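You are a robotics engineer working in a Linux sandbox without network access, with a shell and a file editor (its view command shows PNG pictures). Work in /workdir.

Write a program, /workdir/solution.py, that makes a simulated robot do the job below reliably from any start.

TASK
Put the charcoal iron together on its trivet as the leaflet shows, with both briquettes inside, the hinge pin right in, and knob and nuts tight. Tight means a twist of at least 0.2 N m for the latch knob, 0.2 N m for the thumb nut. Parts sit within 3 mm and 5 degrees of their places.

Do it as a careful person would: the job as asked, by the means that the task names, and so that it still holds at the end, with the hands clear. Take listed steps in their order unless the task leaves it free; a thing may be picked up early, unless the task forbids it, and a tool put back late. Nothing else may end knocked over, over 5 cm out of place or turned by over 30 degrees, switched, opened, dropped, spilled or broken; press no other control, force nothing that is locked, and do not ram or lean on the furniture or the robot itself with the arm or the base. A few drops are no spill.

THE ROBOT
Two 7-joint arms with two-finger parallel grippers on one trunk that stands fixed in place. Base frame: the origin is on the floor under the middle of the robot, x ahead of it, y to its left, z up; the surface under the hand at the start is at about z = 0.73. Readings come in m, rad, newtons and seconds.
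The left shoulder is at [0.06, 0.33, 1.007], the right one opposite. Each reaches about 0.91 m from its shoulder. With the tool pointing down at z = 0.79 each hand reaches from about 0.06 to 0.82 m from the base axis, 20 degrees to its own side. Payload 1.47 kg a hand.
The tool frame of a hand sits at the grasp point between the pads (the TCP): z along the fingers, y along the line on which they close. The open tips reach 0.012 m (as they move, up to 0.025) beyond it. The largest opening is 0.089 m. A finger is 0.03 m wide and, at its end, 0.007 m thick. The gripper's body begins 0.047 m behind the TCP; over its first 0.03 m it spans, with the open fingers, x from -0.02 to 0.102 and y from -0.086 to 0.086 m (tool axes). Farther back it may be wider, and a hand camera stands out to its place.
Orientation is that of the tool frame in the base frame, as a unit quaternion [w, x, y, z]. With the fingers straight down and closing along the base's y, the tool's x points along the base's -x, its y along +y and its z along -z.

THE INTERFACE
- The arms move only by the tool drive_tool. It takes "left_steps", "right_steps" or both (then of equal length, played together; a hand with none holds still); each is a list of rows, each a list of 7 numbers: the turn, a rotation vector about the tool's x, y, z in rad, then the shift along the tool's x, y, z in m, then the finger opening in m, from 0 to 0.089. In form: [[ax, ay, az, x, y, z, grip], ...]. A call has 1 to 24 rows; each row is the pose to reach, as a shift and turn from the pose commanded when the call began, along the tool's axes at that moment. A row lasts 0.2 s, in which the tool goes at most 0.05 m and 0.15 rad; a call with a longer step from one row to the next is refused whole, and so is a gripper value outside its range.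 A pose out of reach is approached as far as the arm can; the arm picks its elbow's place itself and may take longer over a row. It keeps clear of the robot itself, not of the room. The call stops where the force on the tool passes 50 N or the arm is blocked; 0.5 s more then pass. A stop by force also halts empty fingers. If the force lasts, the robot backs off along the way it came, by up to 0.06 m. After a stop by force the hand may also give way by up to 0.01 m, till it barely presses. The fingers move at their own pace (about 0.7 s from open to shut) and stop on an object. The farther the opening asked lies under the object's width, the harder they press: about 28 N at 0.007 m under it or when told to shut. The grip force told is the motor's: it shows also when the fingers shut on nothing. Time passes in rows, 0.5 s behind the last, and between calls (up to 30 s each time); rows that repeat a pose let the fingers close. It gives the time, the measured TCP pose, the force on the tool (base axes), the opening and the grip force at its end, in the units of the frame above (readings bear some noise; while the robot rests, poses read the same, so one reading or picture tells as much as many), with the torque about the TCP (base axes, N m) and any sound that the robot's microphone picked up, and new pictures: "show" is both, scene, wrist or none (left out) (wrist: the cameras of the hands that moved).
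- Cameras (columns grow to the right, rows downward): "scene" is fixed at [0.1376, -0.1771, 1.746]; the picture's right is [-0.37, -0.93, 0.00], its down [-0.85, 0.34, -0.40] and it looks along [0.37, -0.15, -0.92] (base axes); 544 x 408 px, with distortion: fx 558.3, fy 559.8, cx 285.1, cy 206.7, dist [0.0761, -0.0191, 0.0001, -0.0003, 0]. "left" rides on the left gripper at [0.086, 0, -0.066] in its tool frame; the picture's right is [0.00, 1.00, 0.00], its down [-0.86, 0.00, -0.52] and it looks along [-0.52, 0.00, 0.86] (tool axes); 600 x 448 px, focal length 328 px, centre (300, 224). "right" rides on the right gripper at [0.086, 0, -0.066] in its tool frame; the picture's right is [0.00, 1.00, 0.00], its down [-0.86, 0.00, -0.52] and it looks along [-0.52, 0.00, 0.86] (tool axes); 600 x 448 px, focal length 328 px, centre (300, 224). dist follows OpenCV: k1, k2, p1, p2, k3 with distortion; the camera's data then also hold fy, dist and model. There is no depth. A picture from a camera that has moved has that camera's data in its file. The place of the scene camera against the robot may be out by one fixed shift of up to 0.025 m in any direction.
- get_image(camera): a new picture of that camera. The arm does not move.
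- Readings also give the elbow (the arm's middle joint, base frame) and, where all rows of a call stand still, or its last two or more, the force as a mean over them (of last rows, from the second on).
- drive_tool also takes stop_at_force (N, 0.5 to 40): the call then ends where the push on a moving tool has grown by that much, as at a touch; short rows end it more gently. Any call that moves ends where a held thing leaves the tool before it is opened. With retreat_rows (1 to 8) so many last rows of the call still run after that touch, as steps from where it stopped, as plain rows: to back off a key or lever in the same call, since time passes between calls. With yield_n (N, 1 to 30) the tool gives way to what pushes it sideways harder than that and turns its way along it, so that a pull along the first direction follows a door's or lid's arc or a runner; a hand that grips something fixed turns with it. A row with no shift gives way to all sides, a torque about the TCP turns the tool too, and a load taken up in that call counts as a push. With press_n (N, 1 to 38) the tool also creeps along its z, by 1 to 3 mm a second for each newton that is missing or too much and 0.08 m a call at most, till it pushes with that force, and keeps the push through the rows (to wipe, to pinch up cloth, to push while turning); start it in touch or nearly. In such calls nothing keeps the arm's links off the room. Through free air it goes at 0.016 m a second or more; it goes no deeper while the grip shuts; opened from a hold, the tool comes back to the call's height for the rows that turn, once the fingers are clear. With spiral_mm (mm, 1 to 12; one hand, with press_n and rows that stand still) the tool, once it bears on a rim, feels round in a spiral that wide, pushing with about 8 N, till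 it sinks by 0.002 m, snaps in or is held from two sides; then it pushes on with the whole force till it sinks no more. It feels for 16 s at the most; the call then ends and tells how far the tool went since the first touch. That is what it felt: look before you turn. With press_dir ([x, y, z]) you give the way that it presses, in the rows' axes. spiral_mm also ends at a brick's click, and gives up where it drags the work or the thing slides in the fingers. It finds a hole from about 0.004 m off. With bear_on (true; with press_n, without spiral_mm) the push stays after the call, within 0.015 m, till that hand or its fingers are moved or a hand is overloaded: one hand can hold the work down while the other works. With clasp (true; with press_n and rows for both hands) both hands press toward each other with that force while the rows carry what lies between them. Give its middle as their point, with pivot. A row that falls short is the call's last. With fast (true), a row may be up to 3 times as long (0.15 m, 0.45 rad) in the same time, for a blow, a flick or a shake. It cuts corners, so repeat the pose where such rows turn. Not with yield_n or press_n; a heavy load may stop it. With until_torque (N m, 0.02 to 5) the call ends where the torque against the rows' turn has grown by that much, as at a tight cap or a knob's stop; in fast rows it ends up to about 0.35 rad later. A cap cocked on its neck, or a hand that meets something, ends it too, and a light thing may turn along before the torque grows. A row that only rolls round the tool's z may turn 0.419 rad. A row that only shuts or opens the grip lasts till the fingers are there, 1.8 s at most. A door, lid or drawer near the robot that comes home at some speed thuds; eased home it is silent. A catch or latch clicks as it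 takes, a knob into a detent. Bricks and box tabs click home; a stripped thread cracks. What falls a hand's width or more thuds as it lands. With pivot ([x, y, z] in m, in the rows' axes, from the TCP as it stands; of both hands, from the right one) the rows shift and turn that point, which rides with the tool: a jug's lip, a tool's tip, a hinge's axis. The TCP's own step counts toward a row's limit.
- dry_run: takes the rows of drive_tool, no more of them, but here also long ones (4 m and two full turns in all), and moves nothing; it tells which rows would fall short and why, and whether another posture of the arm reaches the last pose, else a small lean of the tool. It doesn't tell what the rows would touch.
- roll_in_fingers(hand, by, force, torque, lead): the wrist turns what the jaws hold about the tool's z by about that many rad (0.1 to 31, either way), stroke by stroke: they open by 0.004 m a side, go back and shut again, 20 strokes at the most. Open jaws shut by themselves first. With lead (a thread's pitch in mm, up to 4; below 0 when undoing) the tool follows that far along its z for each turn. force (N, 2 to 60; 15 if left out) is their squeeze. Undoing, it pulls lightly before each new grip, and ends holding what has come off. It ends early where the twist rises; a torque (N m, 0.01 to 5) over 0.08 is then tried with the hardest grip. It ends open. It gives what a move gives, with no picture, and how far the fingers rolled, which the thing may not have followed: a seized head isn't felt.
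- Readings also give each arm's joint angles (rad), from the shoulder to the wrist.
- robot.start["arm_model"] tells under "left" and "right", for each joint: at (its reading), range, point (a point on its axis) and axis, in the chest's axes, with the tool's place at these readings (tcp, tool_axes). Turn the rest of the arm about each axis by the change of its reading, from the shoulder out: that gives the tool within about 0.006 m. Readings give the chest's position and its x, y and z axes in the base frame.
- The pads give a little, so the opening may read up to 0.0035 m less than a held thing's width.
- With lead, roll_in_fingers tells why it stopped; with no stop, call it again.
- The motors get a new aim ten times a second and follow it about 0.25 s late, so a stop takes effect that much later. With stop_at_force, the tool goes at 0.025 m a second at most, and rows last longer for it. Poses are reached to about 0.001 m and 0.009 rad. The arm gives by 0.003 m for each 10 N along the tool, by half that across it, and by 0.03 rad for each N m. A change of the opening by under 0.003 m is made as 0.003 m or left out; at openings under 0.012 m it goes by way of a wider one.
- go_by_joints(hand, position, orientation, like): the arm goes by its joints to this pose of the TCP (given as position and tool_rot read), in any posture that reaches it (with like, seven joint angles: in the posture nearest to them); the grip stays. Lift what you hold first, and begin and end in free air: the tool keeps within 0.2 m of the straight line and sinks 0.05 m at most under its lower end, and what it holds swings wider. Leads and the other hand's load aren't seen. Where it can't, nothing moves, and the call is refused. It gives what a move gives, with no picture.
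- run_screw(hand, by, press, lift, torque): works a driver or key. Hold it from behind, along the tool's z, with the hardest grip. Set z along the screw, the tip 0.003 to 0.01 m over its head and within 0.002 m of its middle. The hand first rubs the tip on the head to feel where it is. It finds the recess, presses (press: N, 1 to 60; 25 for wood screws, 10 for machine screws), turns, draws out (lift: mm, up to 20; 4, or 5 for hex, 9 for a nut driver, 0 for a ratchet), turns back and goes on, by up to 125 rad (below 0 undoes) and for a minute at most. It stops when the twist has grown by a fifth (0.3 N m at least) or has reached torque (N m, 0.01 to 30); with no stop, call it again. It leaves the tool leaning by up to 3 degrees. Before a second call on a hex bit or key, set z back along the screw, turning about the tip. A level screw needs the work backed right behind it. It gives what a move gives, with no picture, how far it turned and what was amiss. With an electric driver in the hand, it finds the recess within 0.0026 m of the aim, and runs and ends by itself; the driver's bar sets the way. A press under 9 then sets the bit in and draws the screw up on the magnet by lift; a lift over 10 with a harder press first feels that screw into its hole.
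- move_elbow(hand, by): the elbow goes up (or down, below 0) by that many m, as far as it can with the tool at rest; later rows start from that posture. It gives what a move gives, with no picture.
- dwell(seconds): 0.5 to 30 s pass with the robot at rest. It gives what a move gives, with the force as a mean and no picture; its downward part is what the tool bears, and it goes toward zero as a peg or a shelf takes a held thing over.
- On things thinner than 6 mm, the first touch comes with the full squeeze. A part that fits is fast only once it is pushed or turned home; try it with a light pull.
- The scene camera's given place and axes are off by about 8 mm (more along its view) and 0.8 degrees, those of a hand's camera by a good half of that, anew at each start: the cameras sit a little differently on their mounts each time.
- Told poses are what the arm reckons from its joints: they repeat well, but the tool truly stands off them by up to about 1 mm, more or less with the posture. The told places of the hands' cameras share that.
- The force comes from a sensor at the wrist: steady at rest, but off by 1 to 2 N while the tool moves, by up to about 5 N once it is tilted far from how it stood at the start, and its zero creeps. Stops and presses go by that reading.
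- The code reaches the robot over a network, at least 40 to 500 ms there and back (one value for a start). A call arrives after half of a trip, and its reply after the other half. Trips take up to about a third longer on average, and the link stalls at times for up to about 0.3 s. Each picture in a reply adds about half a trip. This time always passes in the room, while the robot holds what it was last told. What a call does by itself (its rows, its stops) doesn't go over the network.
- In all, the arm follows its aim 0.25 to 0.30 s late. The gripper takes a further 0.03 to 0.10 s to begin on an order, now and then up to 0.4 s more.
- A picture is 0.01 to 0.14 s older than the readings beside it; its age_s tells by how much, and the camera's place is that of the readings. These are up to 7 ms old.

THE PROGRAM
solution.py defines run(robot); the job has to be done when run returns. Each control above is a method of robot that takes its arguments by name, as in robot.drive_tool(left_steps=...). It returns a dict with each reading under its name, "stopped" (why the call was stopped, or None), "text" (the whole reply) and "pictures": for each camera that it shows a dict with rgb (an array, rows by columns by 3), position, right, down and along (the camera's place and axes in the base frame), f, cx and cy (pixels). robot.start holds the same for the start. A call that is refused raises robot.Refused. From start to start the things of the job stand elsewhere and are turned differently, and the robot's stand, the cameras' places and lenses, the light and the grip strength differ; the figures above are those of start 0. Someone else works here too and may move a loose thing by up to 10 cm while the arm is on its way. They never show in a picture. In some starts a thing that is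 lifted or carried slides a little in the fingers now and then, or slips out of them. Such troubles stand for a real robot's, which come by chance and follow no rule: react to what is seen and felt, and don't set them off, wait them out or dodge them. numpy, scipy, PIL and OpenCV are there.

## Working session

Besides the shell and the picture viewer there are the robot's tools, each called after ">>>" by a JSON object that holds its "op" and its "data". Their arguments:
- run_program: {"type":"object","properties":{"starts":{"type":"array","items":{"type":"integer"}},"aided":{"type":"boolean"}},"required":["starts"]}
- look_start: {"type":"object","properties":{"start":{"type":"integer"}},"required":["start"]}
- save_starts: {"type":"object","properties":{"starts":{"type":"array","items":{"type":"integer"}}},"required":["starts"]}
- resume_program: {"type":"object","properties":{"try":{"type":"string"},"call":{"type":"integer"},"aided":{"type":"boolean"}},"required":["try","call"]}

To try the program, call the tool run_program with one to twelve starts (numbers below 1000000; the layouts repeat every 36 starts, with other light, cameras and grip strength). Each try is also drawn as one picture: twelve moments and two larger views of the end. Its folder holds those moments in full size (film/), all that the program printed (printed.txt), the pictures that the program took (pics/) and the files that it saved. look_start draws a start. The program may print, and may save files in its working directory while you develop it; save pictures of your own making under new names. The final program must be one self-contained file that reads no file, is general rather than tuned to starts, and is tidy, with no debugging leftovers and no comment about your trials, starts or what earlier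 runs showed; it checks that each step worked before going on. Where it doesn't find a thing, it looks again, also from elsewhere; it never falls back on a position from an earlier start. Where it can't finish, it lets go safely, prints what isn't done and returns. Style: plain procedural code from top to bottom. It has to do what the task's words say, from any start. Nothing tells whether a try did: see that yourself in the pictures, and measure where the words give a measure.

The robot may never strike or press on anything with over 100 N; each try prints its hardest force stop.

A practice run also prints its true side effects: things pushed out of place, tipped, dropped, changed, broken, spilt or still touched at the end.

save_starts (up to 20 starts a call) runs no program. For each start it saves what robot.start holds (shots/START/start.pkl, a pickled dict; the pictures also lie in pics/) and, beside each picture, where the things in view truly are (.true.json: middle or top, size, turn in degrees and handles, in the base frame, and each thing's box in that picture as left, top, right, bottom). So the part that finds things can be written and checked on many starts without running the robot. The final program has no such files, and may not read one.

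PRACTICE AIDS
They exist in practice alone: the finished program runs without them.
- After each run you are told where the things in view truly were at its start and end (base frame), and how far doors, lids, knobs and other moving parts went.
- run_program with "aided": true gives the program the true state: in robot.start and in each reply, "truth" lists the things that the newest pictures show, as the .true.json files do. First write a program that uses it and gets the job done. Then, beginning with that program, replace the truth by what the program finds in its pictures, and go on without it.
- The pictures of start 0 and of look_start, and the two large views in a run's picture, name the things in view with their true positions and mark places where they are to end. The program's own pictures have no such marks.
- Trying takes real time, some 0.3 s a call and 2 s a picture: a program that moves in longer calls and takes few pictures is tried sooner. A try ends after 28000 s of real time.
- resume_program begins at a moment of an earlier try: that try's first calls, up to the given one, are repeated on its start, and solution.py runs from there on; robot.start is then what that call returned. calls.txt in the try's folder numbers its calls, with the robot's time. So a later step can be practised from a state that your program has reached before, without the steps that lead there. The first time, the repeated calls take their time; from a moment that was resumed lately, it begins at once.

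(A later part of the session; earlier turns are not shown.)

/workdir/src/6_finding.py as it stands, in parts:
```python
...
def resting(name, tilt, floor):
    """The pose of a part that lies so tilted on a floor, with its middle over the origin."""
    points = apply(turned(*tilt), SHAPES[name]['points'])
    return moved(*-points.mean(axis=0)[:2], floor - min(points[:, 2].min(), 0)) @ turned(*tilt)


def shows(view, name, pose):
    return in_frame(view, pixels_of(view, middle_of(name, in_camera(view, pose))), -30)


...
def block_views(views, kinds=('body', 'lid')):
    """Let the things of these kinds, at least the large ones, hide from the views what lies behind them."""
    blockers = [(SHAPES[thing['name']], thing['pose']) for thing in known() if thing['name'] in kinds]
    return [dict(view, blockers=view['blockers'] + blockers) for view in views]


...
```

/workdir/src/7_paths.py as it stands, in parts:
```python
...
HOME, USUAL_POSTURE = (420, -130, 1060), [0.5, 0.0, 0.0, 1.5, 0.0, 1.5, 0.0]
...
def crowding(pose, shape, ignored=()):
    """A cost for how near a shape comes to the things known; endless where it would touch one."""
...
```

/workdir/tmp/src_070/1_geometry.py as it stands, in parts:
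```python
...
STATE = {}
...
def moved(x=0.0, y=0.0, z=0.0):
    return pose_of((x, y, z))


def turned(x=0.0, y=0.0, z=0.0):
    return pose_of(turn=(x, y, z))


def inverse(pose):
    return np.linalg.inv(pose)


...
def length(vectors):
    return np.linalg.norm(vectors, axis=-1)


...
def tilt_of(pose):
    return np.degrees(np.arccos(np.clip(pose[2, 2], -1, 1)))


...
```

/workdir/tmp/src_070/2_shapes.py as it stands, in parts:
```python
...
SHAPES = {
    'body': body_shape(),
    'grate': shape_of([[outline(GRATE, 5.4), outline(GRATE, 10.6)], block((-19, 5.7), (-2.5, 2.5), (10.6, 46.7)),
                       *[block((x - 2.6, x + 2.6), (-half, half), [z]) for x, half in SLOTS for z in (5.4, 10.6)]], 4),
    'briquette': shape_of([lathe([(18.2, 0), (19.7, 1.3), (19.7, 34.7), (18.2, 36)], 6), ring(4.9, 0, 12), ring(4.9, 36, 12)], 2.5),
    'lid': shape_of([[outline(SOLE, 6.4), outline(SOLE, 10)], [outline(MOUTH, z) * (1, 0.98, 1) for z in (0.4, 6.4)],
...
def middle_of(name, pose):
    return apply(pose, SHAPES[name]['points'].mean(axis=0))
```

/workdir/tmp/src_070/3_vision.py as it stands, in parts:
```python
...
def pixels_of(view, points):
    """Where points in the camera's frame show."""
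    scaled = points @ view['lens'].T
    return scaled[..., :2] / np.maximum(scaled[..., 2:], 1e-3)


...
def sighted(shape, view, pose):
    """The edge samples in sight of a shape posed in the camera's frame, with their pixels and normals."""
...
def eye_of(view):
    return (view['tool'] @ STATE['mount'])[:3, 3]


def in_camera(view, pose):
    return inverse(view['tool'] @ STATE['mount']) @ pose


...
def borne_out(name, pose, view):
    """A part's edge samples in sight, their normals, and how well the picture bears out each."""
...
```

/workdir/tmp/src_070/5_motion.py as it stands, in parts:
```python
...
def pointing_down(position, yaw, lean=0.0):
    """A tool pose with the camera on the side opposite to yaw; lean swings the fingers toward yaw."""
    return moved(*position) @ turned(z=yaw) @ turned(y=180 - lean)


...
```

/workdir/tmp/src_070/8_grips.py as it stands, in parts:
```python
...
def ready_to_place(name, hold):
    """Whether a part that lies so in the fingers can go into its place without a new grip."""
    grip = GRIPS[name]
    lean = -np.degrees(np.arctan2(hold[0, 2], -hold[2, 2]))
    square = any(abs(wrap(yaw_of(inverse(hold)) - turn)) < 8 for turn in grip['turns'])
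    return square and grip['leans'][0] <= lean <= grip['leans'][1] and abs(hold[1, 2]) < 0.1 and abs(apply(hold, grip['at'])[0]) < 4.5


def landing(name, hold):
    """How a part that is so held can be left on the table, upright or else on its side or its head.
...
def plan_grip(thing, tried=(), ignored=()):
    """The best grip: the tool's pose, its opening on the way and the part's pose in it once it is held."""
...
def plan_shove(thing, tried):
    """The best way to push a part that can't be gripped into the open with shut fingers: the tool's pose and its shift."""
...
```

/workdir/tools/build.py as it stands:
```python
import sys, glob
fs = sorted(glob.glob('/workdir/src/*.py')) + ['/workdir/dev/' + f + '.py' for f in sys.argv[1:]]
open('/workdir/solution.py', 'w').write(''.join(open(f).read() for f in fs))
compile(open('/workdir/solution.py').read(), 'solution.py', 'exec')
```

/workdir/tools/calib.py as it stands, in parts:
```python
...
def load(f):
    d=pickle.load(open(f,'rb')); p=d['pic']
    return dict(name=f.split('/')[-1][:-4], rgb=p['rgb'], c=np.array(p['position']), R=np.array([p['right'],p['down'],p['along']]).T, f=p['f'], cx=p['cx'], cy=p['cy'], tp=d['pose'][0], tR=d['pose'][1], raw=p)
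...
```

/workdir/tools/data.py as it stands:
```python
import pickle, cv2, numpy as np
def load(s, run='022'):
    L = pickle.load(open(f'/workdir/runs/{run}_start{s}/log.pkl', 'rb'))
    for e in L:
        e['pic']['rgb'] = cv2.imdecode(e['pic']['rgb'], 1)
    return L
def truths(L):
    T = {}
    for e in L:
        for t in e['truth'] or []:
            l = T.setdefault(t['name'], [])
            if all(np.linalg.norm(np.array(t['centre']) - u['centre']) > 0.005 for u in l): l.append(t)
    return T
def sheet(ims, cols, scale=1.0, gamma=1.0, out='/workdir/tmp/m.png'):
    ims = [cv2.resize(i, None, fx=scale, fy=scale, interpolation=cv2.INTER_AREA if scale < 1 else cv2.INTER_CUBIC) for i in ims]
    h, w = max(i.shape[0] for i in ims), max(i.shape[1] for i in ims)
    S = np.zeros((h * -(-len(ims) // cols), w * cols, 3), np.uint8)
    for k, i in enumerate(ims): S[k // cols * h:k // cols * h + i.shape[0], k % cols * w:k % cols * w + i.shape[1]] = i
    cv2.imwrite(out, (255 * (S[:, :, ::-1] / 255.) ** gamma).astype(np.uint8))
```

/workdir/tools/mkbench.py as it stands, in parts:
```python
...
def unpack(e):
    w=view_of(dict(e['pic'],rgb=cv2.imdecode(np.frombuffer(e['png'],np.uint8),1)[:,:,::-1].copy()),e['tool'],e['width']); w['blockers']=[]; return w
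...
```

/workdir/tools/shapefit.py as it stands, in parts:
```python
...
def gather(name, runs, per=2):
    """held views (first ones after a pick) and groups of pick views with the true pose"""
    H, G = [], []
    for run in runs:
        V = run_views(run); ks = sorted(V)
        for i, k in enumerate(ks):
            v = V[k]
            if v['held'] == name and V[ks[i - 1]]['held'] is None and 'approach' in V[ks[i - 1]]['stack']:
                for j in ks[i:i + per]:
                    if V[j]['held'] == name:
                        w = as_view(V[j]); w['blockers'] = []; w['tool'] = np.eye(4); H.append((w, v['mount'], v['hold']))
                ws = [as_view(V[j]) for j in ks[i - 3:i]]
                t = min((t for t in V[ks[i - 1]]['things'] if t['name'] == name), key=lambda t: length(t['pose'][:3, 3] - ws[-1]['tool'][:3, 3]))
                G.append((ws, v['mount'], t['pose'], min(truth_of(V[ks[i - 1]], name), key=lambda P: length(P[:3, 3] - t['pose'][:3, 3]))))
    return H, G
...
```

View /workdir/tmp/m.png

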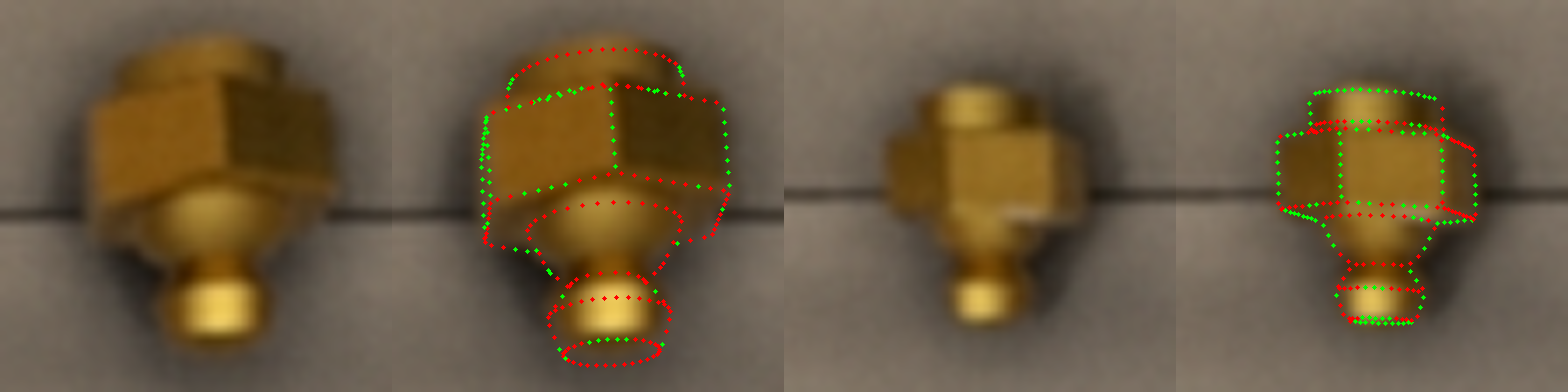

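```bash
cd /workdir; cat tools/env.py tools/lying.py | head -80; cat runs/070_start925/printed.txt | head -30; ls runs/070_start925/pics/*_right.json | wc -l; ls runs | grep -v "070\|071" | tr '\n' ' ' | cut -c1-1500
```

```text
import sys, pickle, time; sys.path.insert(0, '/workdir/tools')
from data import *
import glob
for f in sorted(glob.glob(__import__('os').environ.get('SRC','/workdir/src')+'/*.py')): exec(compile(open(f).read(), f, 'exec'))
np.set_printoptions(suppress=True, linewidth=170, precision=2)
NOMINAL = GIVEN_MOUNT; STATE['mount'] = NOMINAL.copy()
NAMES = {'charcoal iron body': 'body', 'iron lid': 'lid', 'fire grate': 'grate', 'charcoal briquette': 'briquette', 'wooden handle': 'handle', 'hinge pin': 'pin', 'latch knob': 'knob', 'thumb nut': 'nut', 'handle pillar': 'pillar'}
MID = dict(body=(87.5, 0, 44.5), lid=(87.5, 0, 53), grate=(0, 0, 24), briquette=(0, 0, 18), handle=(0, 0, 13), pin=(14.5, 0, 0), knob=(0, 0, 15.5), nut=(0, 0, 7), pillar=(0, 0, 28))
def true_pose(t):
    n = NAMES[t['name']]
    return moved(*(np.array(t['centre']) * 1000)) @ turned(z=t['yaw'] + dict(pin=90, knob=30).get(n, 0)) @ moved(*(-np.array(MID[n])))
def mkview(e, camrot=True):
    tp, tR = e['pose']; T = np.eye(4); T[:3, :3] = tR; T[:3, 3] = np.array(tp) * 1000
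    p = e['pic']
    if camrot: T[:3, :3] = np.array([p['right'], p['down'], p['along']]).T @ NOMINAL[:3, :3].T
    T = pose_of(T[:3, 3], turn_of(T))
    v = view_of(p, T, e['w'] * 1000); v['tag'] = e.get('tag'); v['blockers'] = []; return v
def overlay(view, items, scale=3, crop=True, gamma=0.7, pad=15):
    im = cv2.resize((255 * (view['rgb'] / 255.) ** gamma).astype(np.uint8), None, fx=scale, fy=scale, interpolation=cv2.INTER_CUBIC); allp = []
    for shape, cam in items:
        f, px, n = sighted(shape, view, cam); allp.append(px)
        for p in px: cv2.circle(im, tuple(np.rint(((p + 0.5) * scale - 0.5) * 4).astype(int)), 3, (0, 255, 0), -1, cv2.LINE_AA, 2)
    allp = np.vstack(allp)
    if crop and len(allp):
        a, b = np.maximum(allp.min(0) - pad, 0).astype(int) * scale, (allp.max(0) + pad).astype(int) * scale
        im = im[a[1]:b[1], a[0]:b[0]]
    return im
def incam(view, pose): return inverse(view['tool'] @ STATE['mount']) @ pose
import os, json
def run_views(folder):
    """views of a logged run, by call number"""
    V = pickle.load(open(f'/workdir/runs/{folder}/views.pkl', 'rb'))
    fs = sorted(glob.glob(f'/workdir/runs/{folder}/pics/*_right.png'), key=lambda f: int(os.path.basename(f).split('_')[0]))[1:]
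    for k, v in enumerate(V):
        own = f'/workdir/runs/{folder}/v{v["call"]}.png'
        v['file'] = own if os.path.exists(own) else fs[k] if k < len(fs) else None
    return {v['call']: v for v in V}
def as_view(v):
    STATE['mount'] = v['mount']; STATE['things'] = v['things']; STATE['held'] = None
    w = view_of(dict(v['pic'], rgb=cv2.imread(v['file'])[:, :, ::-1].copy()), v['tool'], v['width'])
    w['blockers'] = [(SHAPES[v['held']], v['tool'] @ v['hold'])] if v['held'] else []
    return w
def truth_of(v, name):
    return [true_pose(t) for t in v['truth'] if NAMES.get(t['name']) == name]
exec(open('/workdir/tools/env.py').read())
def searches(folder):
    """list of lists of views: consecutive search pictures"""
    V = run_views(folder); out = []; last = None
    for c, v in V.items():
        if 'search' in v['stack']:
            key = [(t['name'], bool(t.get('lost'))) for t in v['things']]
            if last is None or last != key: out.append([])
            out[-1].append(v); last = key
        else: last = None
    return out
def load_state(folder):
    import re
    V = run_views(folder); vs = [as_view(v) for v in list(V.values())[:12]]
    m = re.search(r'table (\S+) side (\S+) clar (\S+)', open(f'/workdir/runs/{folder}/trace.txt').read())
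    STATE.update(table=float(m[1]), side=float(m[2]), clarity=float(m[3]), doubted=[], shoulder=np.array([60., -330, 1007]))
    STATE['area'] = pickle.load(open(f'/workdir/runs/{folder}/state0.pkl', 'rb'))['state']['area']
    STATE['table colour'] = np.median(np.vstack([view['rgb'][:280:4, ::4].reshape(-1, 3) for view in vs]), axis=0)
def colours(name, pose, views):
    corners, seen = SHAPES[name]['corners'][0], []
    for view in views:
        points = apply(in_camera(view, pose), (corners + corners.mean(axis=0)) / 2)
        pixels = pixels_of(view, points)
        keep = in_frame(view, pixels) & ~hidden(view['hand'], apply(STATE['mount'], points), STATE['mount'][:3, 3])
        seen += [view['rgb'][row, column] for column, row in pixels[keep].astype(int)]
    if not seen: return np.nan, np.nan
    _, g, b = np.log((np.array(seen) + 5.0) / (STATE['table colour'] + 5)).T
    return np.median(g), np.median(g - b)
grate: it isn't where it was
knob: it isn't where it was
knob: it isn't to be seen
knob: it isn't to be seen
knob: it isn't to be seen
knob: it isn't to be seen
knob: it isn't to be seen
knob: it isn't to be seen
knob: it isn't to be seen
knob: it isn't to be seen
knob: it isn't to be seen
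knob: it isn't to be seen
knob: it isn't to be seen
not done: knob, pillar, pillar, handle, nut, nut
405
002_start1 003_start0 004_start0 005_start0 006_start0 007_start0 008_start0 009_start0 010_start0 011_start0 012_start0 013_start0 014_start0 015_start0 016_start0 017_start0 018_start0 019_start0 020_start0 021_start0 022_start0 022_start1 022_start10 022_start11 022_start2 022_start3 022_start4 022_start5 022_start6 022_start7 022_start8 022_start9 023_start1 024_start0 025_start0 025_start1 025_start10 025_start11 025_start2 025_start3 025_start4 025_start5 025_start6 025_start7 025_start8 025_start9 026_start1 026_start9 027_start1 027_start9 028_start1 028_start9 029_start1 029_start4 029_start6 029_start8 030_start1 031_start1 031_start11 031_start3 031_start5 031_start6 031_start7 032_start1 032_start11 032_start3 032_start4 032_start6 032_start8 033_start10 033_start2 033_start5 033_start9 034_start2 035_start38 035_start4 035_start41 035_start42 036_start42 036_start45 036_start46 037_start37 037_start39 037_start42 037_start43 037_start44 038_start36 038_start37 038_start4 038_start42 038_start43 038_start46 039_start37 039_start40 039_start42 039_start43 040_start12 040_start13 040_start14 040_start15 040_start16 040_start17 041_start36 041_start37 041_start52 041_start53 042_start18 042_start19 042_start20 042_start21 042_start22 042_start23 043_start54 043_start55 043_start57 043_start59 044_start24 044_start25 044_start26 044_start27 044_start28 044_start29 045_start25 046_start25 047_start30 047_start31 047_start32 047_start33 047_start34 047_start35 048_start
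```

```bash
cd /workdir; ls runs | tail -70 | tr '\n' ' '; echo; for d in runs/0[4-7]*; do [ -f $d/views.pkl ] && [ -d $d/pics ] && echo -n "$(basename $d):$(ls $d/pics/*_right.png 2>/dev/null| wc -l) "; done; echo; cat tools/sheet.py; ls runs/070_start925/pics | grep right.png | sed -n '85,125p' | tr '\n' ' '
```

```text
044_start24 044_start25 044_start26 044_start27 044_start28 044_start29 045_start25 046_start25 047_start30 047_start31 047_start32 047_start33 047_start34 047_start35 048_start32 049_start720 049_start721 049_start722 049_start723 049_start724 049_start725 050_start726 050_start727 050_start728 050_start729 050_start730 050_start731 051_start728 052_start728 053_start728 054_start728 055_start728 056_start728 057_start728 058_start728 059_start728 060_start728 061_start728 062_start728 063_start728 064_start728 065_start728 066_start732 066_start733 066_start734 066_start735 066_start736 066_start737 067_start738 067_start739 067_start740 067_start741 067_start742 067_start743 068_start740 069_start740 069_start776 069_start812 070_start924 070_start925 070_start926 070_start927 070_start928 070_start929 071_start1009 071_start1013 071_start1019 071_start1026 071_start1033 071_start1040 
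042_start18:116 042_start19:120 042_start20:113 042_start21:130 042_start22:98 042_start23:100 043_start54:102 043_start55:135 043_start57:94 043_start59:109 045_start25:68 051_start728:94 068_start740:357 069_start740:126 069_start776:115 069_start812:139 071_start1009:63 071_start1013:61 071_start1019:69 071_start1026:73 071_start1033:73 071_start1040:63 
import sys
from PIL import Image, ImageDraw
items=[a.split(':') for a in sys.argv[1:]]
cells=[(r,int(n)) for r,ns in items for n in ns.split(',')]
W,H=400,299
cols=min(4,len(cells))
im=Image.new('RGB',(W*cols,H*((len(cells)+cols-1)//cols)))
for k,(r,n) in enumerate(cells):
    p=Image.open(f'runs/{r}/pics/{n:03d}_right.png').convert('RGB').resize((W,H))
    ImageDraw.Draw(p).text((4,4),f'{r} pic {n}',fill=(255,255,0))
    im.paste(p,((k%cols)*W,(k//cols)*H))
im.save('tmp/sheet.png')
176_right.png 181_right.png 185_right.png 187_right.png 190_right.png 200_right.png 203_right.png 205_right.png 211_right.png 218_right.png 229_right.png 231_right.png 233_right.png 239_right.png 245_right.png 247_right.png 251_right.png 268_right.png 271_right.png 274_right.png 279_right.png 293_right.png 296_right.png 299_right.png 301_right.png 303_right.png 305_right.png 308_right.png 314_right.png 317_right.png 319_right.png 321_right.png 323_right.png 325_right.png 327_right.png 329_right.png 331_right.png 334_right.png 336_right.png 338_right.png 343_right.png 
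```

```bash
cd /workdir; export OMP_NUM_THREADS=1 OPENBLAS_NUM_THREADS=1; cat > tmp/knob1.py <<'E'
__name__='x'
exec(open('/workdir/tools/mkbench.py').read())
exec(open('/workdir/tools/shapefit.py').read().split('\n',1)[1])
L=[]
for f in sorted(glob.glob('/workdir/tmp/bench/*.pkl')):
    B=pickle.load(open(f,'rb'))
    for p in B['parts']:
        if p['name']=='knob':
            STATE.update(B['state']); W=[unpack(e) for e in B['scans']]
            vs=block_views([w for w in W if shows(w,'knob',p['pose'])]); c=middle_of('knob',p['pose'])
            vs=sorted(vs,key=lambda v:length(eye_of(v)-c))[:6]
            print(f,p['tilt'],'%.2f'%p['score'],len(vs),[int(length(eye_of(v)-c)) for v in vs])
            L.append((os.path.basename(f),vs,STATE['mount'],p['pose'],p['tilt']))
H,G=gather('knob',['042_start18','042_start19','042_start20','042_start21','042_start22','043_start54','043_start55','043_start57','069_start776','069_start812'])
print(len(H),len(G))
pickle.dump((L,H,G),open('/workdir/tmp/knobdata.pkl','wb'))
E
python3 tmp/knob1.py
```

```text
/workdir/tmp/bench/1009.pkl 124 0.51 6 [311, 330, 335, 338, 343, 353]
/workdir/tmp/bench/1013.pkl 0 0.89 6 [321, 322, 324, 335, 348, 349]
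/workdir/tmp/bench/1019.pkl 0 0.82 6 [341, 347, 382, 389, 390, 420]
/workdir/tmp/bench/1026.pkl 90 0.59 6 [329, 333, 335, 338, 340, 342]
/workdir/tmp/bench/1033.pkl 0 0.71 6 [328, 328, 334, 338, 341, 346]
/workdir/tmp/bench/1040.pkl 90 0.58 6 [303, 307, 314, 315, 320, 321]
/workdir/tmp/bench/925.pkl 90 0.40 6 [313, 328, 330, 332, 342, 344]Traceback (most recent call last):
  File "/workdir/tmp/knob1.py", line 14, in <module>
    H,G=gather('knob',['042_start18','042_start19','042_start20','042_start21','042_start22','043_start54','043_start55','043_start57','069_start776','069_start812'])
        ~~~~~~^^^^^^^^^^^^^^^^^^^^^^^^^^^^^^^^^^^^^^^^^^^^^^^^^^^^^^^^^^^^^^^^^^^^^^^^^^^^^^^^^^^^^^^^^^^^^^^^^^^^^^^^^^^^^^^^^^^^^^^^^^^^^^^^^^^^^^^^^^^^^^^^^^^^^^^^
  File "<string>", line 14, in gather
  File "<string>", line 44, in truth_of
TypeError: 'NoneType' object is not iterable
```

```bash
cd /workdir; export OMP_NUM_THREADS=1 OPENBLAS_NUM_THREADS=1; sed -i "s/min(truth_of(V\[ks\[i - 1\]\], name), key=lambda P: length(P\[:3, 3\] - t\['pose'\]\[:3, 3\]))))/min(truth_of(V[ks[i - 1]], name) if V[ks[i - 1]]['truth'] else [t['pose']], key=lambda P: length(P[:3, 3] - t['pose'][:3, 3]))))/" tools/shapefit.py; python3 tmp/knob1.py | tail -1
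cat > tmp/knob2.py <<'E'
__name__='x'
exec(open('/workdir/tools/mkbench.py').read())
L,H,G=pickle.load(open('/workdir/tmp/knobdata.pkl','rb'))
cells=[]
def cell(view,pose):
    c=pixels_of(view,middle_of('knob',in_camera(view,pose))); d=middle_of('knob',in_camera(view,pose))[2]; r=22*328/d; s=150/r
    M=np.array([[s,0,150-s*c[0]],[0,s,150-s*c[1]]]); im=cv2.warpAffine((255*(view['rgb']/255.)**0.7).astype(np.uint8),M,(300,300),flags=cv2.INTER_CUBIC); raw=im.copy()
    f,px,n=sighted(SHAPES['knob'],view,in_camera(view,pose)); b=borne_out('knob',pose,view)[2]
    for p,q in zip(px,b): cv2.circle(im,tuple(np.rint(M@[*p,1]).astype(int)),1,(0,255,0) if q>0.3 else (255,0,0),-1)
    return np.vstack([raw,im])
for w,m,h in H[:6:2]:
    STATE['mount']=m; cells.append(cell(w,h))
for ws,m,P,T in G[:2]:
    STATE['mount']=m; cells.append(cell(ws[-2],P))
cv2.imwrite('/workdir/tmp/m.png',np.hstack(cells)[:,:,::-1])
E
python3 tmp/knob2.py
```

```text
26 16
```

View /workdir/tmp/m.png

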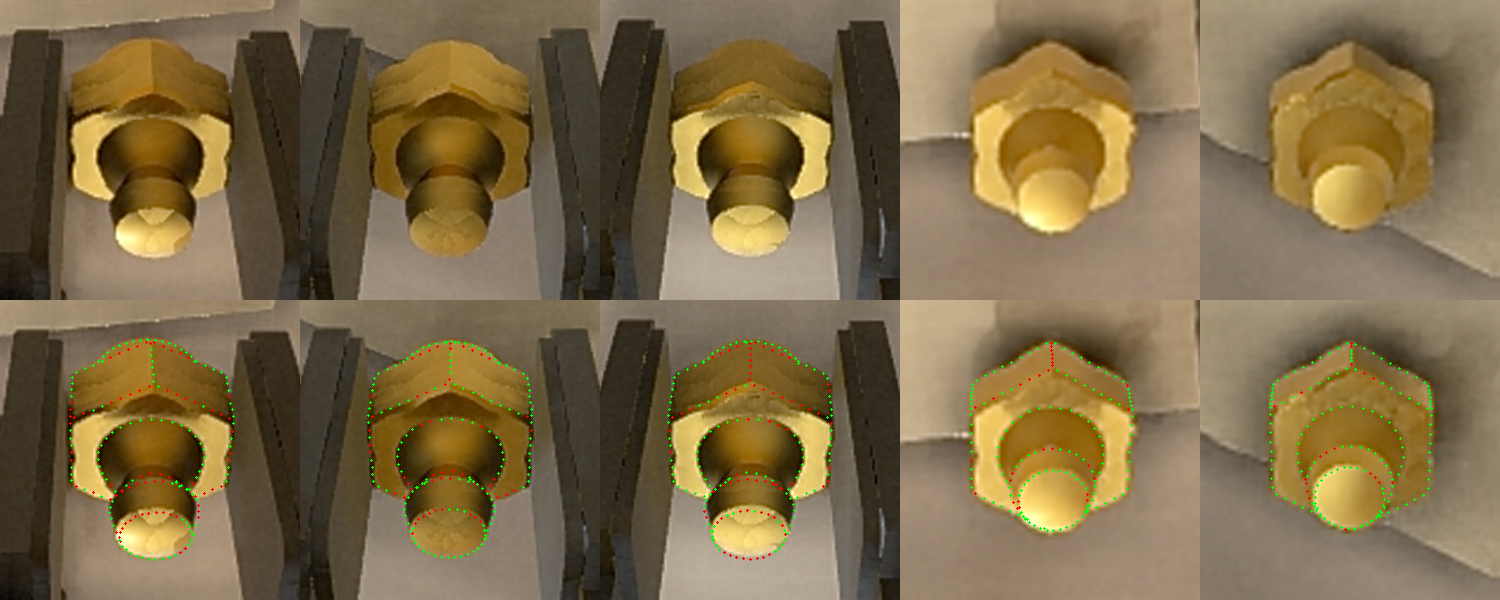

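```bash
cd /workdir; export OMP_NUM_THREADS=1 OPENBLAS_NUM_THREADS=1; cat > tmp/pinhead.py <<'E'
__name__='x'
exec(open('/workdir/tools/mkbench.py').read())
for name in ('1009','1026','925'):
    B=pickle.load(open(f'/workdir/tmp/bench/{name}.pkl','rb')); STATE.update(B['state']); STATE.update(bumps=[],width=40,aim=pointing_down(HOME,180))
    base=[t for t in STATE['things'] if t['name']!='pin']
    c=STATE['area'][:,0].mean(axis=0)
    n=0
    for dx,dy in ((0,0),(-90,60),(70,-90),(100,100),(-100,-100),(30,140)):
        for yaw in (0,100,200):
            t=dict(name='pin',pose=moved(c[0]+dx,c[1]+dy)@turned(z=yaw)@resting('pin',(0,-90,0),STATE['table']),score=1)
            STATE['things']=base
            if crowding(t['pose'],SHAPES['pin'])>0: continue
            STATE['things']=base+[t]; t0=time.time()
            p=plan_grip(t)
            if not p: print(name,dx,dy,yaw,'no grip','shove',bool(plan_shove(t,()))); continue
            l=landing('pin',p['hold'])
            print(name,dx,dy,yaw,'tool tilt %.0f'%(180-tilt_of(p['tool'])),'ready',ready_to_place('pin',p['hold']),'land %.1f'%l[0],'rest tilt',l[2] is not None and round(tilt_of(l[2])),'tool at release %.0f'%(180-tilt_of(l[1]@inverse(p['hold']))),'%.0fs'%(time.time()-t0),flush=True)
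E
timeout 500 python3 tmp/pinhead.py
```

```text
1009 70 -90 0 no grip shove True
1009 70 -90 100 no grip shove True
1009 70 -90 200 no grip shove True
1026 70 -90 0 no grip shove True
1026 70 -90 100 no grip shove True
1026 70 -90 200 no grip shove True
925 70 -90 0 no grip shove True
925 70 -90 100 no grip shove True
925 70 -90 200 no grip shove True
925 100 100 0 no grip shove True
925 100 100 100 no grip shove True
925 100 100 200 no grip shove True
925 -100 -100 0 no grip shove True
925 -100 -100 100 no grip shove True
925 -100 -100 200 no grip shove True
925 30 140 0 no grip shove True
925 30 140 100 no grip shove True
925 30 140 200 no grip shove True
```

```bash
cd /workdir; python3 tools/build.py log; cat dev/log.py | head -70; cat src/5_motion.py
```

```text
# ---- dev hook
import pickle, sys, time, traceback, copy, os
np.set_printoptions(suppress=True, linewidth=200, precision=1)
_TR, _MV, _V, _N = open('trace.txt', 'w'), open('moves.txt', 'w'), [], [0]
_NAMES = {'charcoal iron body': 'body', 'iron lid': 'lid', 'fire grate': 'grate', 'charcoal briquette': 'briquette', 'wooden handle': 'handle', 'hinge pin': 'pin', 'latch knob': 'knob', 'thumb nut': 'nut', 'handle pillar': 'pillar'}
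_MID = dict(body=(87.5, 0, 44.5), lid=(87.5, 0, 53), grate=(0, 0, 24), briquette=(0, 0, 18), handle=(0, 0, 13), pin=(14.5, 0, 0), knob=(0, 0, 15.5), nut=(0, 0, 7), pillar=(0, 0, 28))
_T = {}
def log(*a):
    print('%4d %5.0f' % (_N[0], STATE['reply']['time']), *a, file=_TR, flush=True)
def _ps(P):
    return '%s y%.1f t%.1f' % (P[:3, 3], heading(P[:3, 0]), tilt_of(P))
def _ts(P):
    return '%s y%.1f t%.1f' % (P[:3, 3], yaw_of(P) % 360, 180 - tilt_of(P))
def _err(name, pose):
    c = apply(pose, _MID.get(name, (0, 0, 0)))
    ts = [t for t in _T.get('now') or [] if _NAMES.get(t['name']) == name]
    if not ts: return ''
    t = min(ts, key=lambda t: length(1000 * np.array(t['centre']) - c))
    return 'err %s dy%.1f truetilt %s' % (c - 1000 * np.array(t['centre']), wrap(heading(pose[:3, 0]) - t['yaw'] - dict(pin=90, knob=30).get(name, 0), KINDS[name][1]), t['tilt'])
_call = call
def call(name, **a):
    _N[0] += 1
    r = _call(name, **a)
    if r.get('truth'): _T['now'] = r['truth']
    f, st = sys._getframe(1), []
    while f and f.f_code.co_name != 'run':
        if f.f_code.co_name not in ('w', 'drive', 'carry_out'): st.append(f.f_code.co_name)
        f = f.f_back
    extra = [l for l in r['text'].split('\n') if not l.startswith(('time', 'left', 'right', 'chest', 'pictures', 'truth'))]
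    print(_N[0], '%.1f' % r['time'], '/'.join(st[::-1]), len(a.get('right_steps', ())), _ts(tool_pose()), 'F', force(), 'T', r['right_ft_torque'], 'w%.1f' % opening(), r['right_gripper_force'], 'el%.0f/%.0f' % (elbow_swing(), 1000 * r['right_elbow'][1] - max(STATE['side'], -999)), 'j' + ','.join('%.0f' % v for v in np.degrees(r['right_joint angles'])), '|'.join(extra)[:200], file=_MV, flush=True)
    if name == 'go_by_joints': log('RESTORED', np.degrees(r['right_joint angles']))
    if 'leant' in r['text']: log('LEANT', '|'.join(extra)[:100])
    if name == 'move_elbow': log('ELBOW now %.0f' % elbow_swing())
    if r['stopped'] and 'stop_at_force' not in a and 'until_torque' not in a: log('STOPPED', r['stopped'], '/'.join(st[::-1]))
    if 'right' in (r.get('pictures') or {}):
        p = r['pictures']['right']
        _V.append(dict(call=_N[0], stack=st[::-1], tool=tool_pose(), width=opening(), hold=STATE.get('hold'), held=STATE['held'] and STATE['held']['name'], mount=STATE['mount'], truth=r.get('truth'),
                       pic={k: v for k, v in p.items() if k != 'rgb'}, things=copy.deepcopy(STATE['things'])))
    return r
_track = track
def track(aim, anchored):
    e = inverse(aim) @ tool_pose()
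    if not STATE['reply']['stopped'] and (length(e[:3, 3]) > 4 or length(turn_of(e)) > 2.5): log('ASTRAY', e[:3, 3], turn_of(e), np.degrees(STATE['reply']['right_joint angles']))
    _track(aim, anchored)
def _wrap(name, before=None, after=None):
    if name not in globals(): return
    f = globals()[name]
    def w(*a, **k):
        b = before and before(*a, **k)
        if b: log(name, b)
        try: r = f(*a, **k)
        except Setback as e:
            if not getattr(e, 'told', 0): log(name, 'SETBACK', e); e.told = 1
            raise
        s = after and after(r, *a, **k)
        if s: log(name, '->', s)
        return r
    globals()[name] = w
def _snap(step):
    pickle.dump(_V, open('views.pkl', 'wb'))
    k = next(i for i, s in enumerate(STEPS) if s is step)
    pickle.dump(dict(state={a: b for a, b in STATE.items() if a not in ('robot', 'reply', 'first views')}, call=_N[0], step=k), open('state%d.pkl' % k, 'wb'))
    return '==== %d %s' % (k, step['name'])
def _lean(h): return '%s lean %.1f side %.1f' % (h[:3, 3], -np.degrees(np.arctan2(h[0, 2], -h[2, 2])), np.degrees(h[1, 2]))
_wrap('carry_out', _snap)
_wrap('take_stock', None, lambda r, v: 'table %.1f side %.0f clar %.2f mount %s %s\n' % (STATE['table'], STATE['side'], STATE['clarity'], (inverse(GIVEN_MOUNT) @ STATE['mount'])[:3, 3], turn_of(inverse(GIVEN_MOUNT) @ STATE['mount'])) + '\n'.join('      %s %s %.2f' % (t['name'], _ps(t['pose']), t.get('score', 0)) for t in STATE['things']))
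_wrap('plan_grip', None, lambda r, t, *tr, **k: (tr and '%s tool %s w%d hold %s' % (t['name'], _ts(r['tool']), r['wide'], _lean(r['hold']))) if r else 'NONE')
_wrap('in_the_way', None, lambda r, t: 'of %s: %s' % (t['name'], [o['name'] for o in r]))


# ------------------------------------------------------------------ moving the arm

UPPER_ARM, FOREARM, WRIST, WRIST_OFFSET = 297.6, 351.2, (0, 0, -247), 76.0
LEAST_REACH, MOST_REACH = 160.0, 645.0


class Setback(Exception):
    """A step went wrong in a way that a fresh try may mend."""


class Impasse(Exception):
    """A step went wrong for good."""


def call(name, **arguments):
    try:
        STATE['reply'] = getattr(STATE['robot'], name)(**arguments)
    except STATE['robot'].Refused as refusal:
        raise Setback(str(refusal))
    return STATE['reply']


def tool_pose(hand='right'):
    w, x, y, z = STATE['reply'][hand + '_tool_rot']
    return pose_of(1000 * np.array(STATE['reply'][hand + '_position']), Rotation.from_quat([x, y, z, w]).as_rotvec(degrees=True))


def force():
    return np.array(STATE['reply']['right_contact_force'], float)


def twist():
    return STATE['reply']['right_ft_torque'][2]


def opening():
    return 1000 * STATE['reply']['right_grip_width']


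def pointing_down(position, yaw, lean=0.0):
    """A tool pose with the camera on the side opposite to yaw; lean swings the fingers toward yaw."""
    return moved(*position) @ turned(z=yaw) @ turned(y=180 - lean)


def yaw_of(tool):
    return heading(tool[:3, 1]) - 90


def between(start, goal, share):
    pose = pose_of(turn=share * turn_of(goal @ inverse(start))) @ start
    pose[:3, 3] = start[:3, 3] + share * (goal[:3, 3] - start[:3, 3])
    return pose


def row_of(change, width):
    return [float(value) for value in (*np.radians(turn_of(change)), *change[:3, 3] / 1000, np.clip(width, 0, 89) / 1000)]


def track(aim, anchored):
    """Keep the estimate of the commanded pose, from which all rows count, in step with the readings."""
    error, way = inverse(aim) @ tool_pose(), (aim - STATE['aim'])[:3, 3]
    adrift = length(error[:3, 3]) > 1.5 or length(turn_of(error)) > 0.9
    if "on the row's line" in STATE['reply']['text']:
        STATE['aim'] = between(STATE['aim'], aim, np.clip((tool_pose() - STATE['aim'])[:3, 3] @ way / (way @ way + 1e-6), 0, 1))
    else:
        STATE['aim'] = between(aim, tool_pose(), 1.0 if STATE['reply']['stopped'] else 0.0 if anchored else 1.0 if adrift else 0.25)


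def drive(poses, widths=None, anchored=False, **options):
    """Go through the poses, one row each; tells whether a stop that was asked for ended the move.

    anchored says that the fingers hold something fixed, which draws the tool off its commanded pose.
    """
    rows = list(zip(poses, widths or [STATE['width']] * len(poses)))
    for first in range(0, len(rows), 20):
        part = rows[first:first + 20]
        reply = call('drive_tool', right_steps=[row_of(inverse(STATE['aim']) @ pose, width) for pose, width in part], **options)
        STATE['width'] = part[-1][1]
        track(part[-1][0], anchored)
        if STATE['held'] and opening() < 0.5 * GRIPS[STATE['held']['name']]['width']:
            STATE['held'].update(lost=True, pose=tool_pose() @ STATE['hold'])
            STATE['held'] = None
            raise Setback('it slipped out of the fingers')
        if reply['stopped']:
            if 'stop_at_force' in options or 'until_torque' in options:
                return True
            raise Setback(reply['stopped'])
    return False


def line(start, goal, step):
    count = int(max(length(goal[:3, 3] - start[:3, 3]) / step, length(turn_of(goal @ inverse(start))) / 8.2)) + 1
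    return [between(start, goal, k / count) for k in range(1, count + 1)]


def move(goal, step=30.0, rest=1, **options):
    return drive(line(STATE['aim'], goal, step) + [goal] * rest, **options)


def shift(by, **options):
    return move(moved(*by) @ STATE['aim'], **options)


def feel(goal, limit, step=5.0):
    """Go toward the pose till something pushes back twice at one spot; returns how far short of it the tool is."""
    short = np.inf
    while move(goal, step=step, stop_at_force=limit):
        before, short = short, length(goal[:3, 3] - tool_pose()[:3, 3])
        if before - short < 0.8:
            return short
    short = length(goal[:3, 3] - tool_pose()[:3, 3])
    return short if short > 4 else 0.0


def set_grip(width):
    drive([STATE['aim']] * 3, [width] * 3)
    return opening()


def rolls(pose, angle, step=21.0):
    count = int(np.ceil(abs(angle) / step))
    return [pose @ turned(z=angle * k / count) for k in range(1, count + 1)]


def reach_of(tool):
    """The way from the shoulder to the arm's last bend, which lies behind the hand and off its axis."""
    toward = unit(apply(inverse(tool), STATE['shoulder']) * (1, 1, 0))
    return apply(tool, WRIST + WRIST_OFFSET * toward) - STATE['shoulder']


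def wrist_roll(tool):
    """Degrees by which the last joint stands off the middle of its range."""
    return wrap(yaw_of(tool) - heading(apply(tool, WRIST) - STATE['shoulder']) - 180)


def take_view():
    """A picture of the hand camera with the arm at rest."""
    drive([STATE['aim']], show='wrist')
    view = view_of(STATE['reply']['pictures']['right'], tool_pose(), opening())
    view['blockers'] = [(SHAPES[STATE['held']['name']], tool_pose() @ STATE['hold'])] if STATE['held'] else []
    return view


def begin(robot):
    shoulder = 1000 * (np.array(robot.start['chest position']) + robot.start['arm_model']['right']['point'][0])
    STATE.update(robot=robot, reply=robot.start, shoulder=shoulder, mount=GIVEN_MOUNT, width=89.0, held=None, things=[],
                 doubted=[], tried=[], bumps=[], table=730.0, side=-600.0, area=outline_of(block(*zip(*WORKSPACE), [0])[0]), clarity=0.8)
    STATE['aim'] = tool_pose()
```

>>> {"op": "run_program", "data": {"starts": [925,961]}}

```text
start 925: the program ran to its end; ended at 1362 s after 740 calls; force stops 0; side effects: none; picture: runs/072_start925/film.png
truly, at the start (base frame, m): fire grate middle [0.557, -0.091, 0.754], turned -3.0 degrees; charcoal briquette middle [0.418, -0.041, 0.748], turned 34.0 degrees; charcoal briquette middle [0.389, -0.17, 0.748], turned 133.0 degrees; iron lid middle [0.657, -0.377, 0.783], turned 104.0 degrees; hinge pin middle [0.537, -0.57, 0.746], turned -90.0 degrees; handle pillar middle [0.375, -0.313, 0.758], turned 139.0 degrees; handle pillar middle [0.487, -0.62, 0.758], turned -74.0 degrees; wooden handle middle [0.341, -0.483, 0.743], turned -101.0 degrees; latch knob middle [0.411, -0.554, 0.741], turned 32.0 degrees; thumb nut middle [0.409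, -0.413, 0.737], turned -36.0 degrees; thumb nut middle [0.413, -0.468, 0.737], turned 101.0 degrees; pressure screw middle [0.555, 0.065, 0.767], turned -90.0 degrees; charcoal iron body middle [0.51, -0.293, 0.791], turned -90.0 degrees; wing nut middle [0.485, 0.095, 0.749], turned -90.0 degrees; spacer tube middle [0.63, 0.05, 0.764], turned -90.0 degrees; crank middle [0.372, 0.13, 0.741], turned 0.0 degrees
truly, at the end (base frame, m): fire grate middle [0.51, -0.286, 0.783], turned -90.0 degrees; charcoal briquette middle [0.51, -0.237, 0.788], turned -31.0 degrees; charcoal briquette middle [0.509, -0.319, 0.788], turned 30.0 degrees; iron lid middle [0.51, -0.293, 0.866], turned -91.0 degrees; hinge pin middle [0.502, -0.194, 0.822], turned -90.0 degrees; handle pillar middle [0.511, -0.23, 0.852], turned 136.0 degrees; handle pillar middle [0.51, -0.331, 0.852], turned -157.0 degrees; wooden handle middle [0.51, -0.28, 0.893], turned 90.0 degrees; latch knob middle [0.509, -0.376, 0.839], turned 110.0 degrees; thumb nut middle [0.509, -0.33, 0.913], turned 26.0 degrees; thumb nut middle [0.511, -0.23, 0.913], turned 170.0 degrees; charcoal iron body middle [0.509, -0.293, 0.791], turned -90.0 degrees; leaflet middle [0.858, -0.203, 0.863], turned -92.0 degrees; wing nut middle [0.485, 0.18, 0.749], turned -90.0 degrees; crank middle [0.372, 0.13, 0.741], turned 0.0 degrees; thick washer middle [0.565, 0.195, 0.749], turned -90.0 degrees
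knob: the hand met something on its way down
knob: the hand met something on its way down
knob: the hand met something on its way down
done

start 961: the program ran to its end; ended at 3062 s after 1078 calls; force stops 0; side effects: none; picture: runs/072_start961/film.png
truly, at the start (base frame, m): fire grate middle [0.557, -0.091, 0.754], turned -3.0 degrees; charcoal briquette middle [0.418, -0.041, 0.748], turned 34.0 degrees; charcoal briquette middle [0.389, -0.17, 0.748], turned 133.0 degrees; iron lid middle [0.657, -0.376, 0.783], turned 104.0 degrees; hinge pin middle [0.538, -0.57, 0.746], turned -90.0 degrees; handle pillar middle [0.375, -0.313, 0.758], turned 139.0 degrees; handle pillar middle [0.487, -0.619, 0.758], turned -74.0 degrees; wooden handle middle [0.341, -0.483, 0.743], turned -101.0 degrees; latch knob middle [0.411, -0.554, 0.741], turned 32.0 degrees; thumb nut middle [0.409, -0.413, 0.737], turned -36.0 degrees; thumb nut middle [0.414, -0.468, 0.737], turned 101.0 degrees; pressure screw middle [0.555, 0.065, 0.767], turned -90.0 degrees; wing nut middle [0.485, 0.095, 0.749], turned -90.0 degrees; crank middle [0.372, 0.13, 0.741], turned 0.0 degrees; charcoal iron body middle [0.51, -0.293, 0.791], turned -90.0 degrees; spacer tube middle [0.63, 0.05, 0.764], turned -90.0 degrees
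truly, at the end (base frame, m): fire grate middle [0.51, -0.285, 0.783], turned -90.0 degrees; charcoal briquette middle [0.51, -0.236, 0.788], turned -30.0 degrees; charcoal briquette middle [0.51, -0.318, 0.788], turned 30.0 degrees; iron lid middle [0.51, -0.293, 0.866], turned -90.0 degrees; hinge pin middle [0.502, -0.194, 0.822], turned -90.0 degrees; handle pillar middle [0.375, -0.313, 0.758], turned 139.0 degrees; handle pillar middle [0.487, -0.619, 0.758], turned -74.0 degrees; wooden handle middle [0.341, -0.483, 0.743], turned -101.0 degrees; thumb nut middle [0.409, -0.413, 0.737], turned -36.0 degrees; thumb nut middle [0.414, -0.468, 0.737], turned 101.0 degrees; pressure screw middle [0.555, 0.065, 0.767], turned -90.0 degrees; wing nut middle [0.485, 0.095, 0.749], turned -90.0 degrees; spacer tube middle [0.63, 0.05, 0.764], turned -90.0 degrees; spacer tube middle [0.63, 0.1, 0.764], turned -90.0 degrees; thick washer middle [0.565, 0.135, 0.749], turned -90.0 degrees; crank middle [0.372, 0.13, 0.741], turned 0.0 degrees
grate: it slipped out of the fingers
briquette: it slipped out of the fingers
knob: it slipped out of the fingers
knob: it isn't to be seen
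knob: what lies there is something else
knob: it isn't to be seen
knob: it isn't to be seen
knob: it isn't to be seen
knob: it isn't to be seen
knob: it isn't where it was
knob: it isn't where it was
knob: it isn't where it was
knob: it isn't where it was
knob: it isn't where it was
not done: knob, pillar, pillar, handle, nut, nut
```

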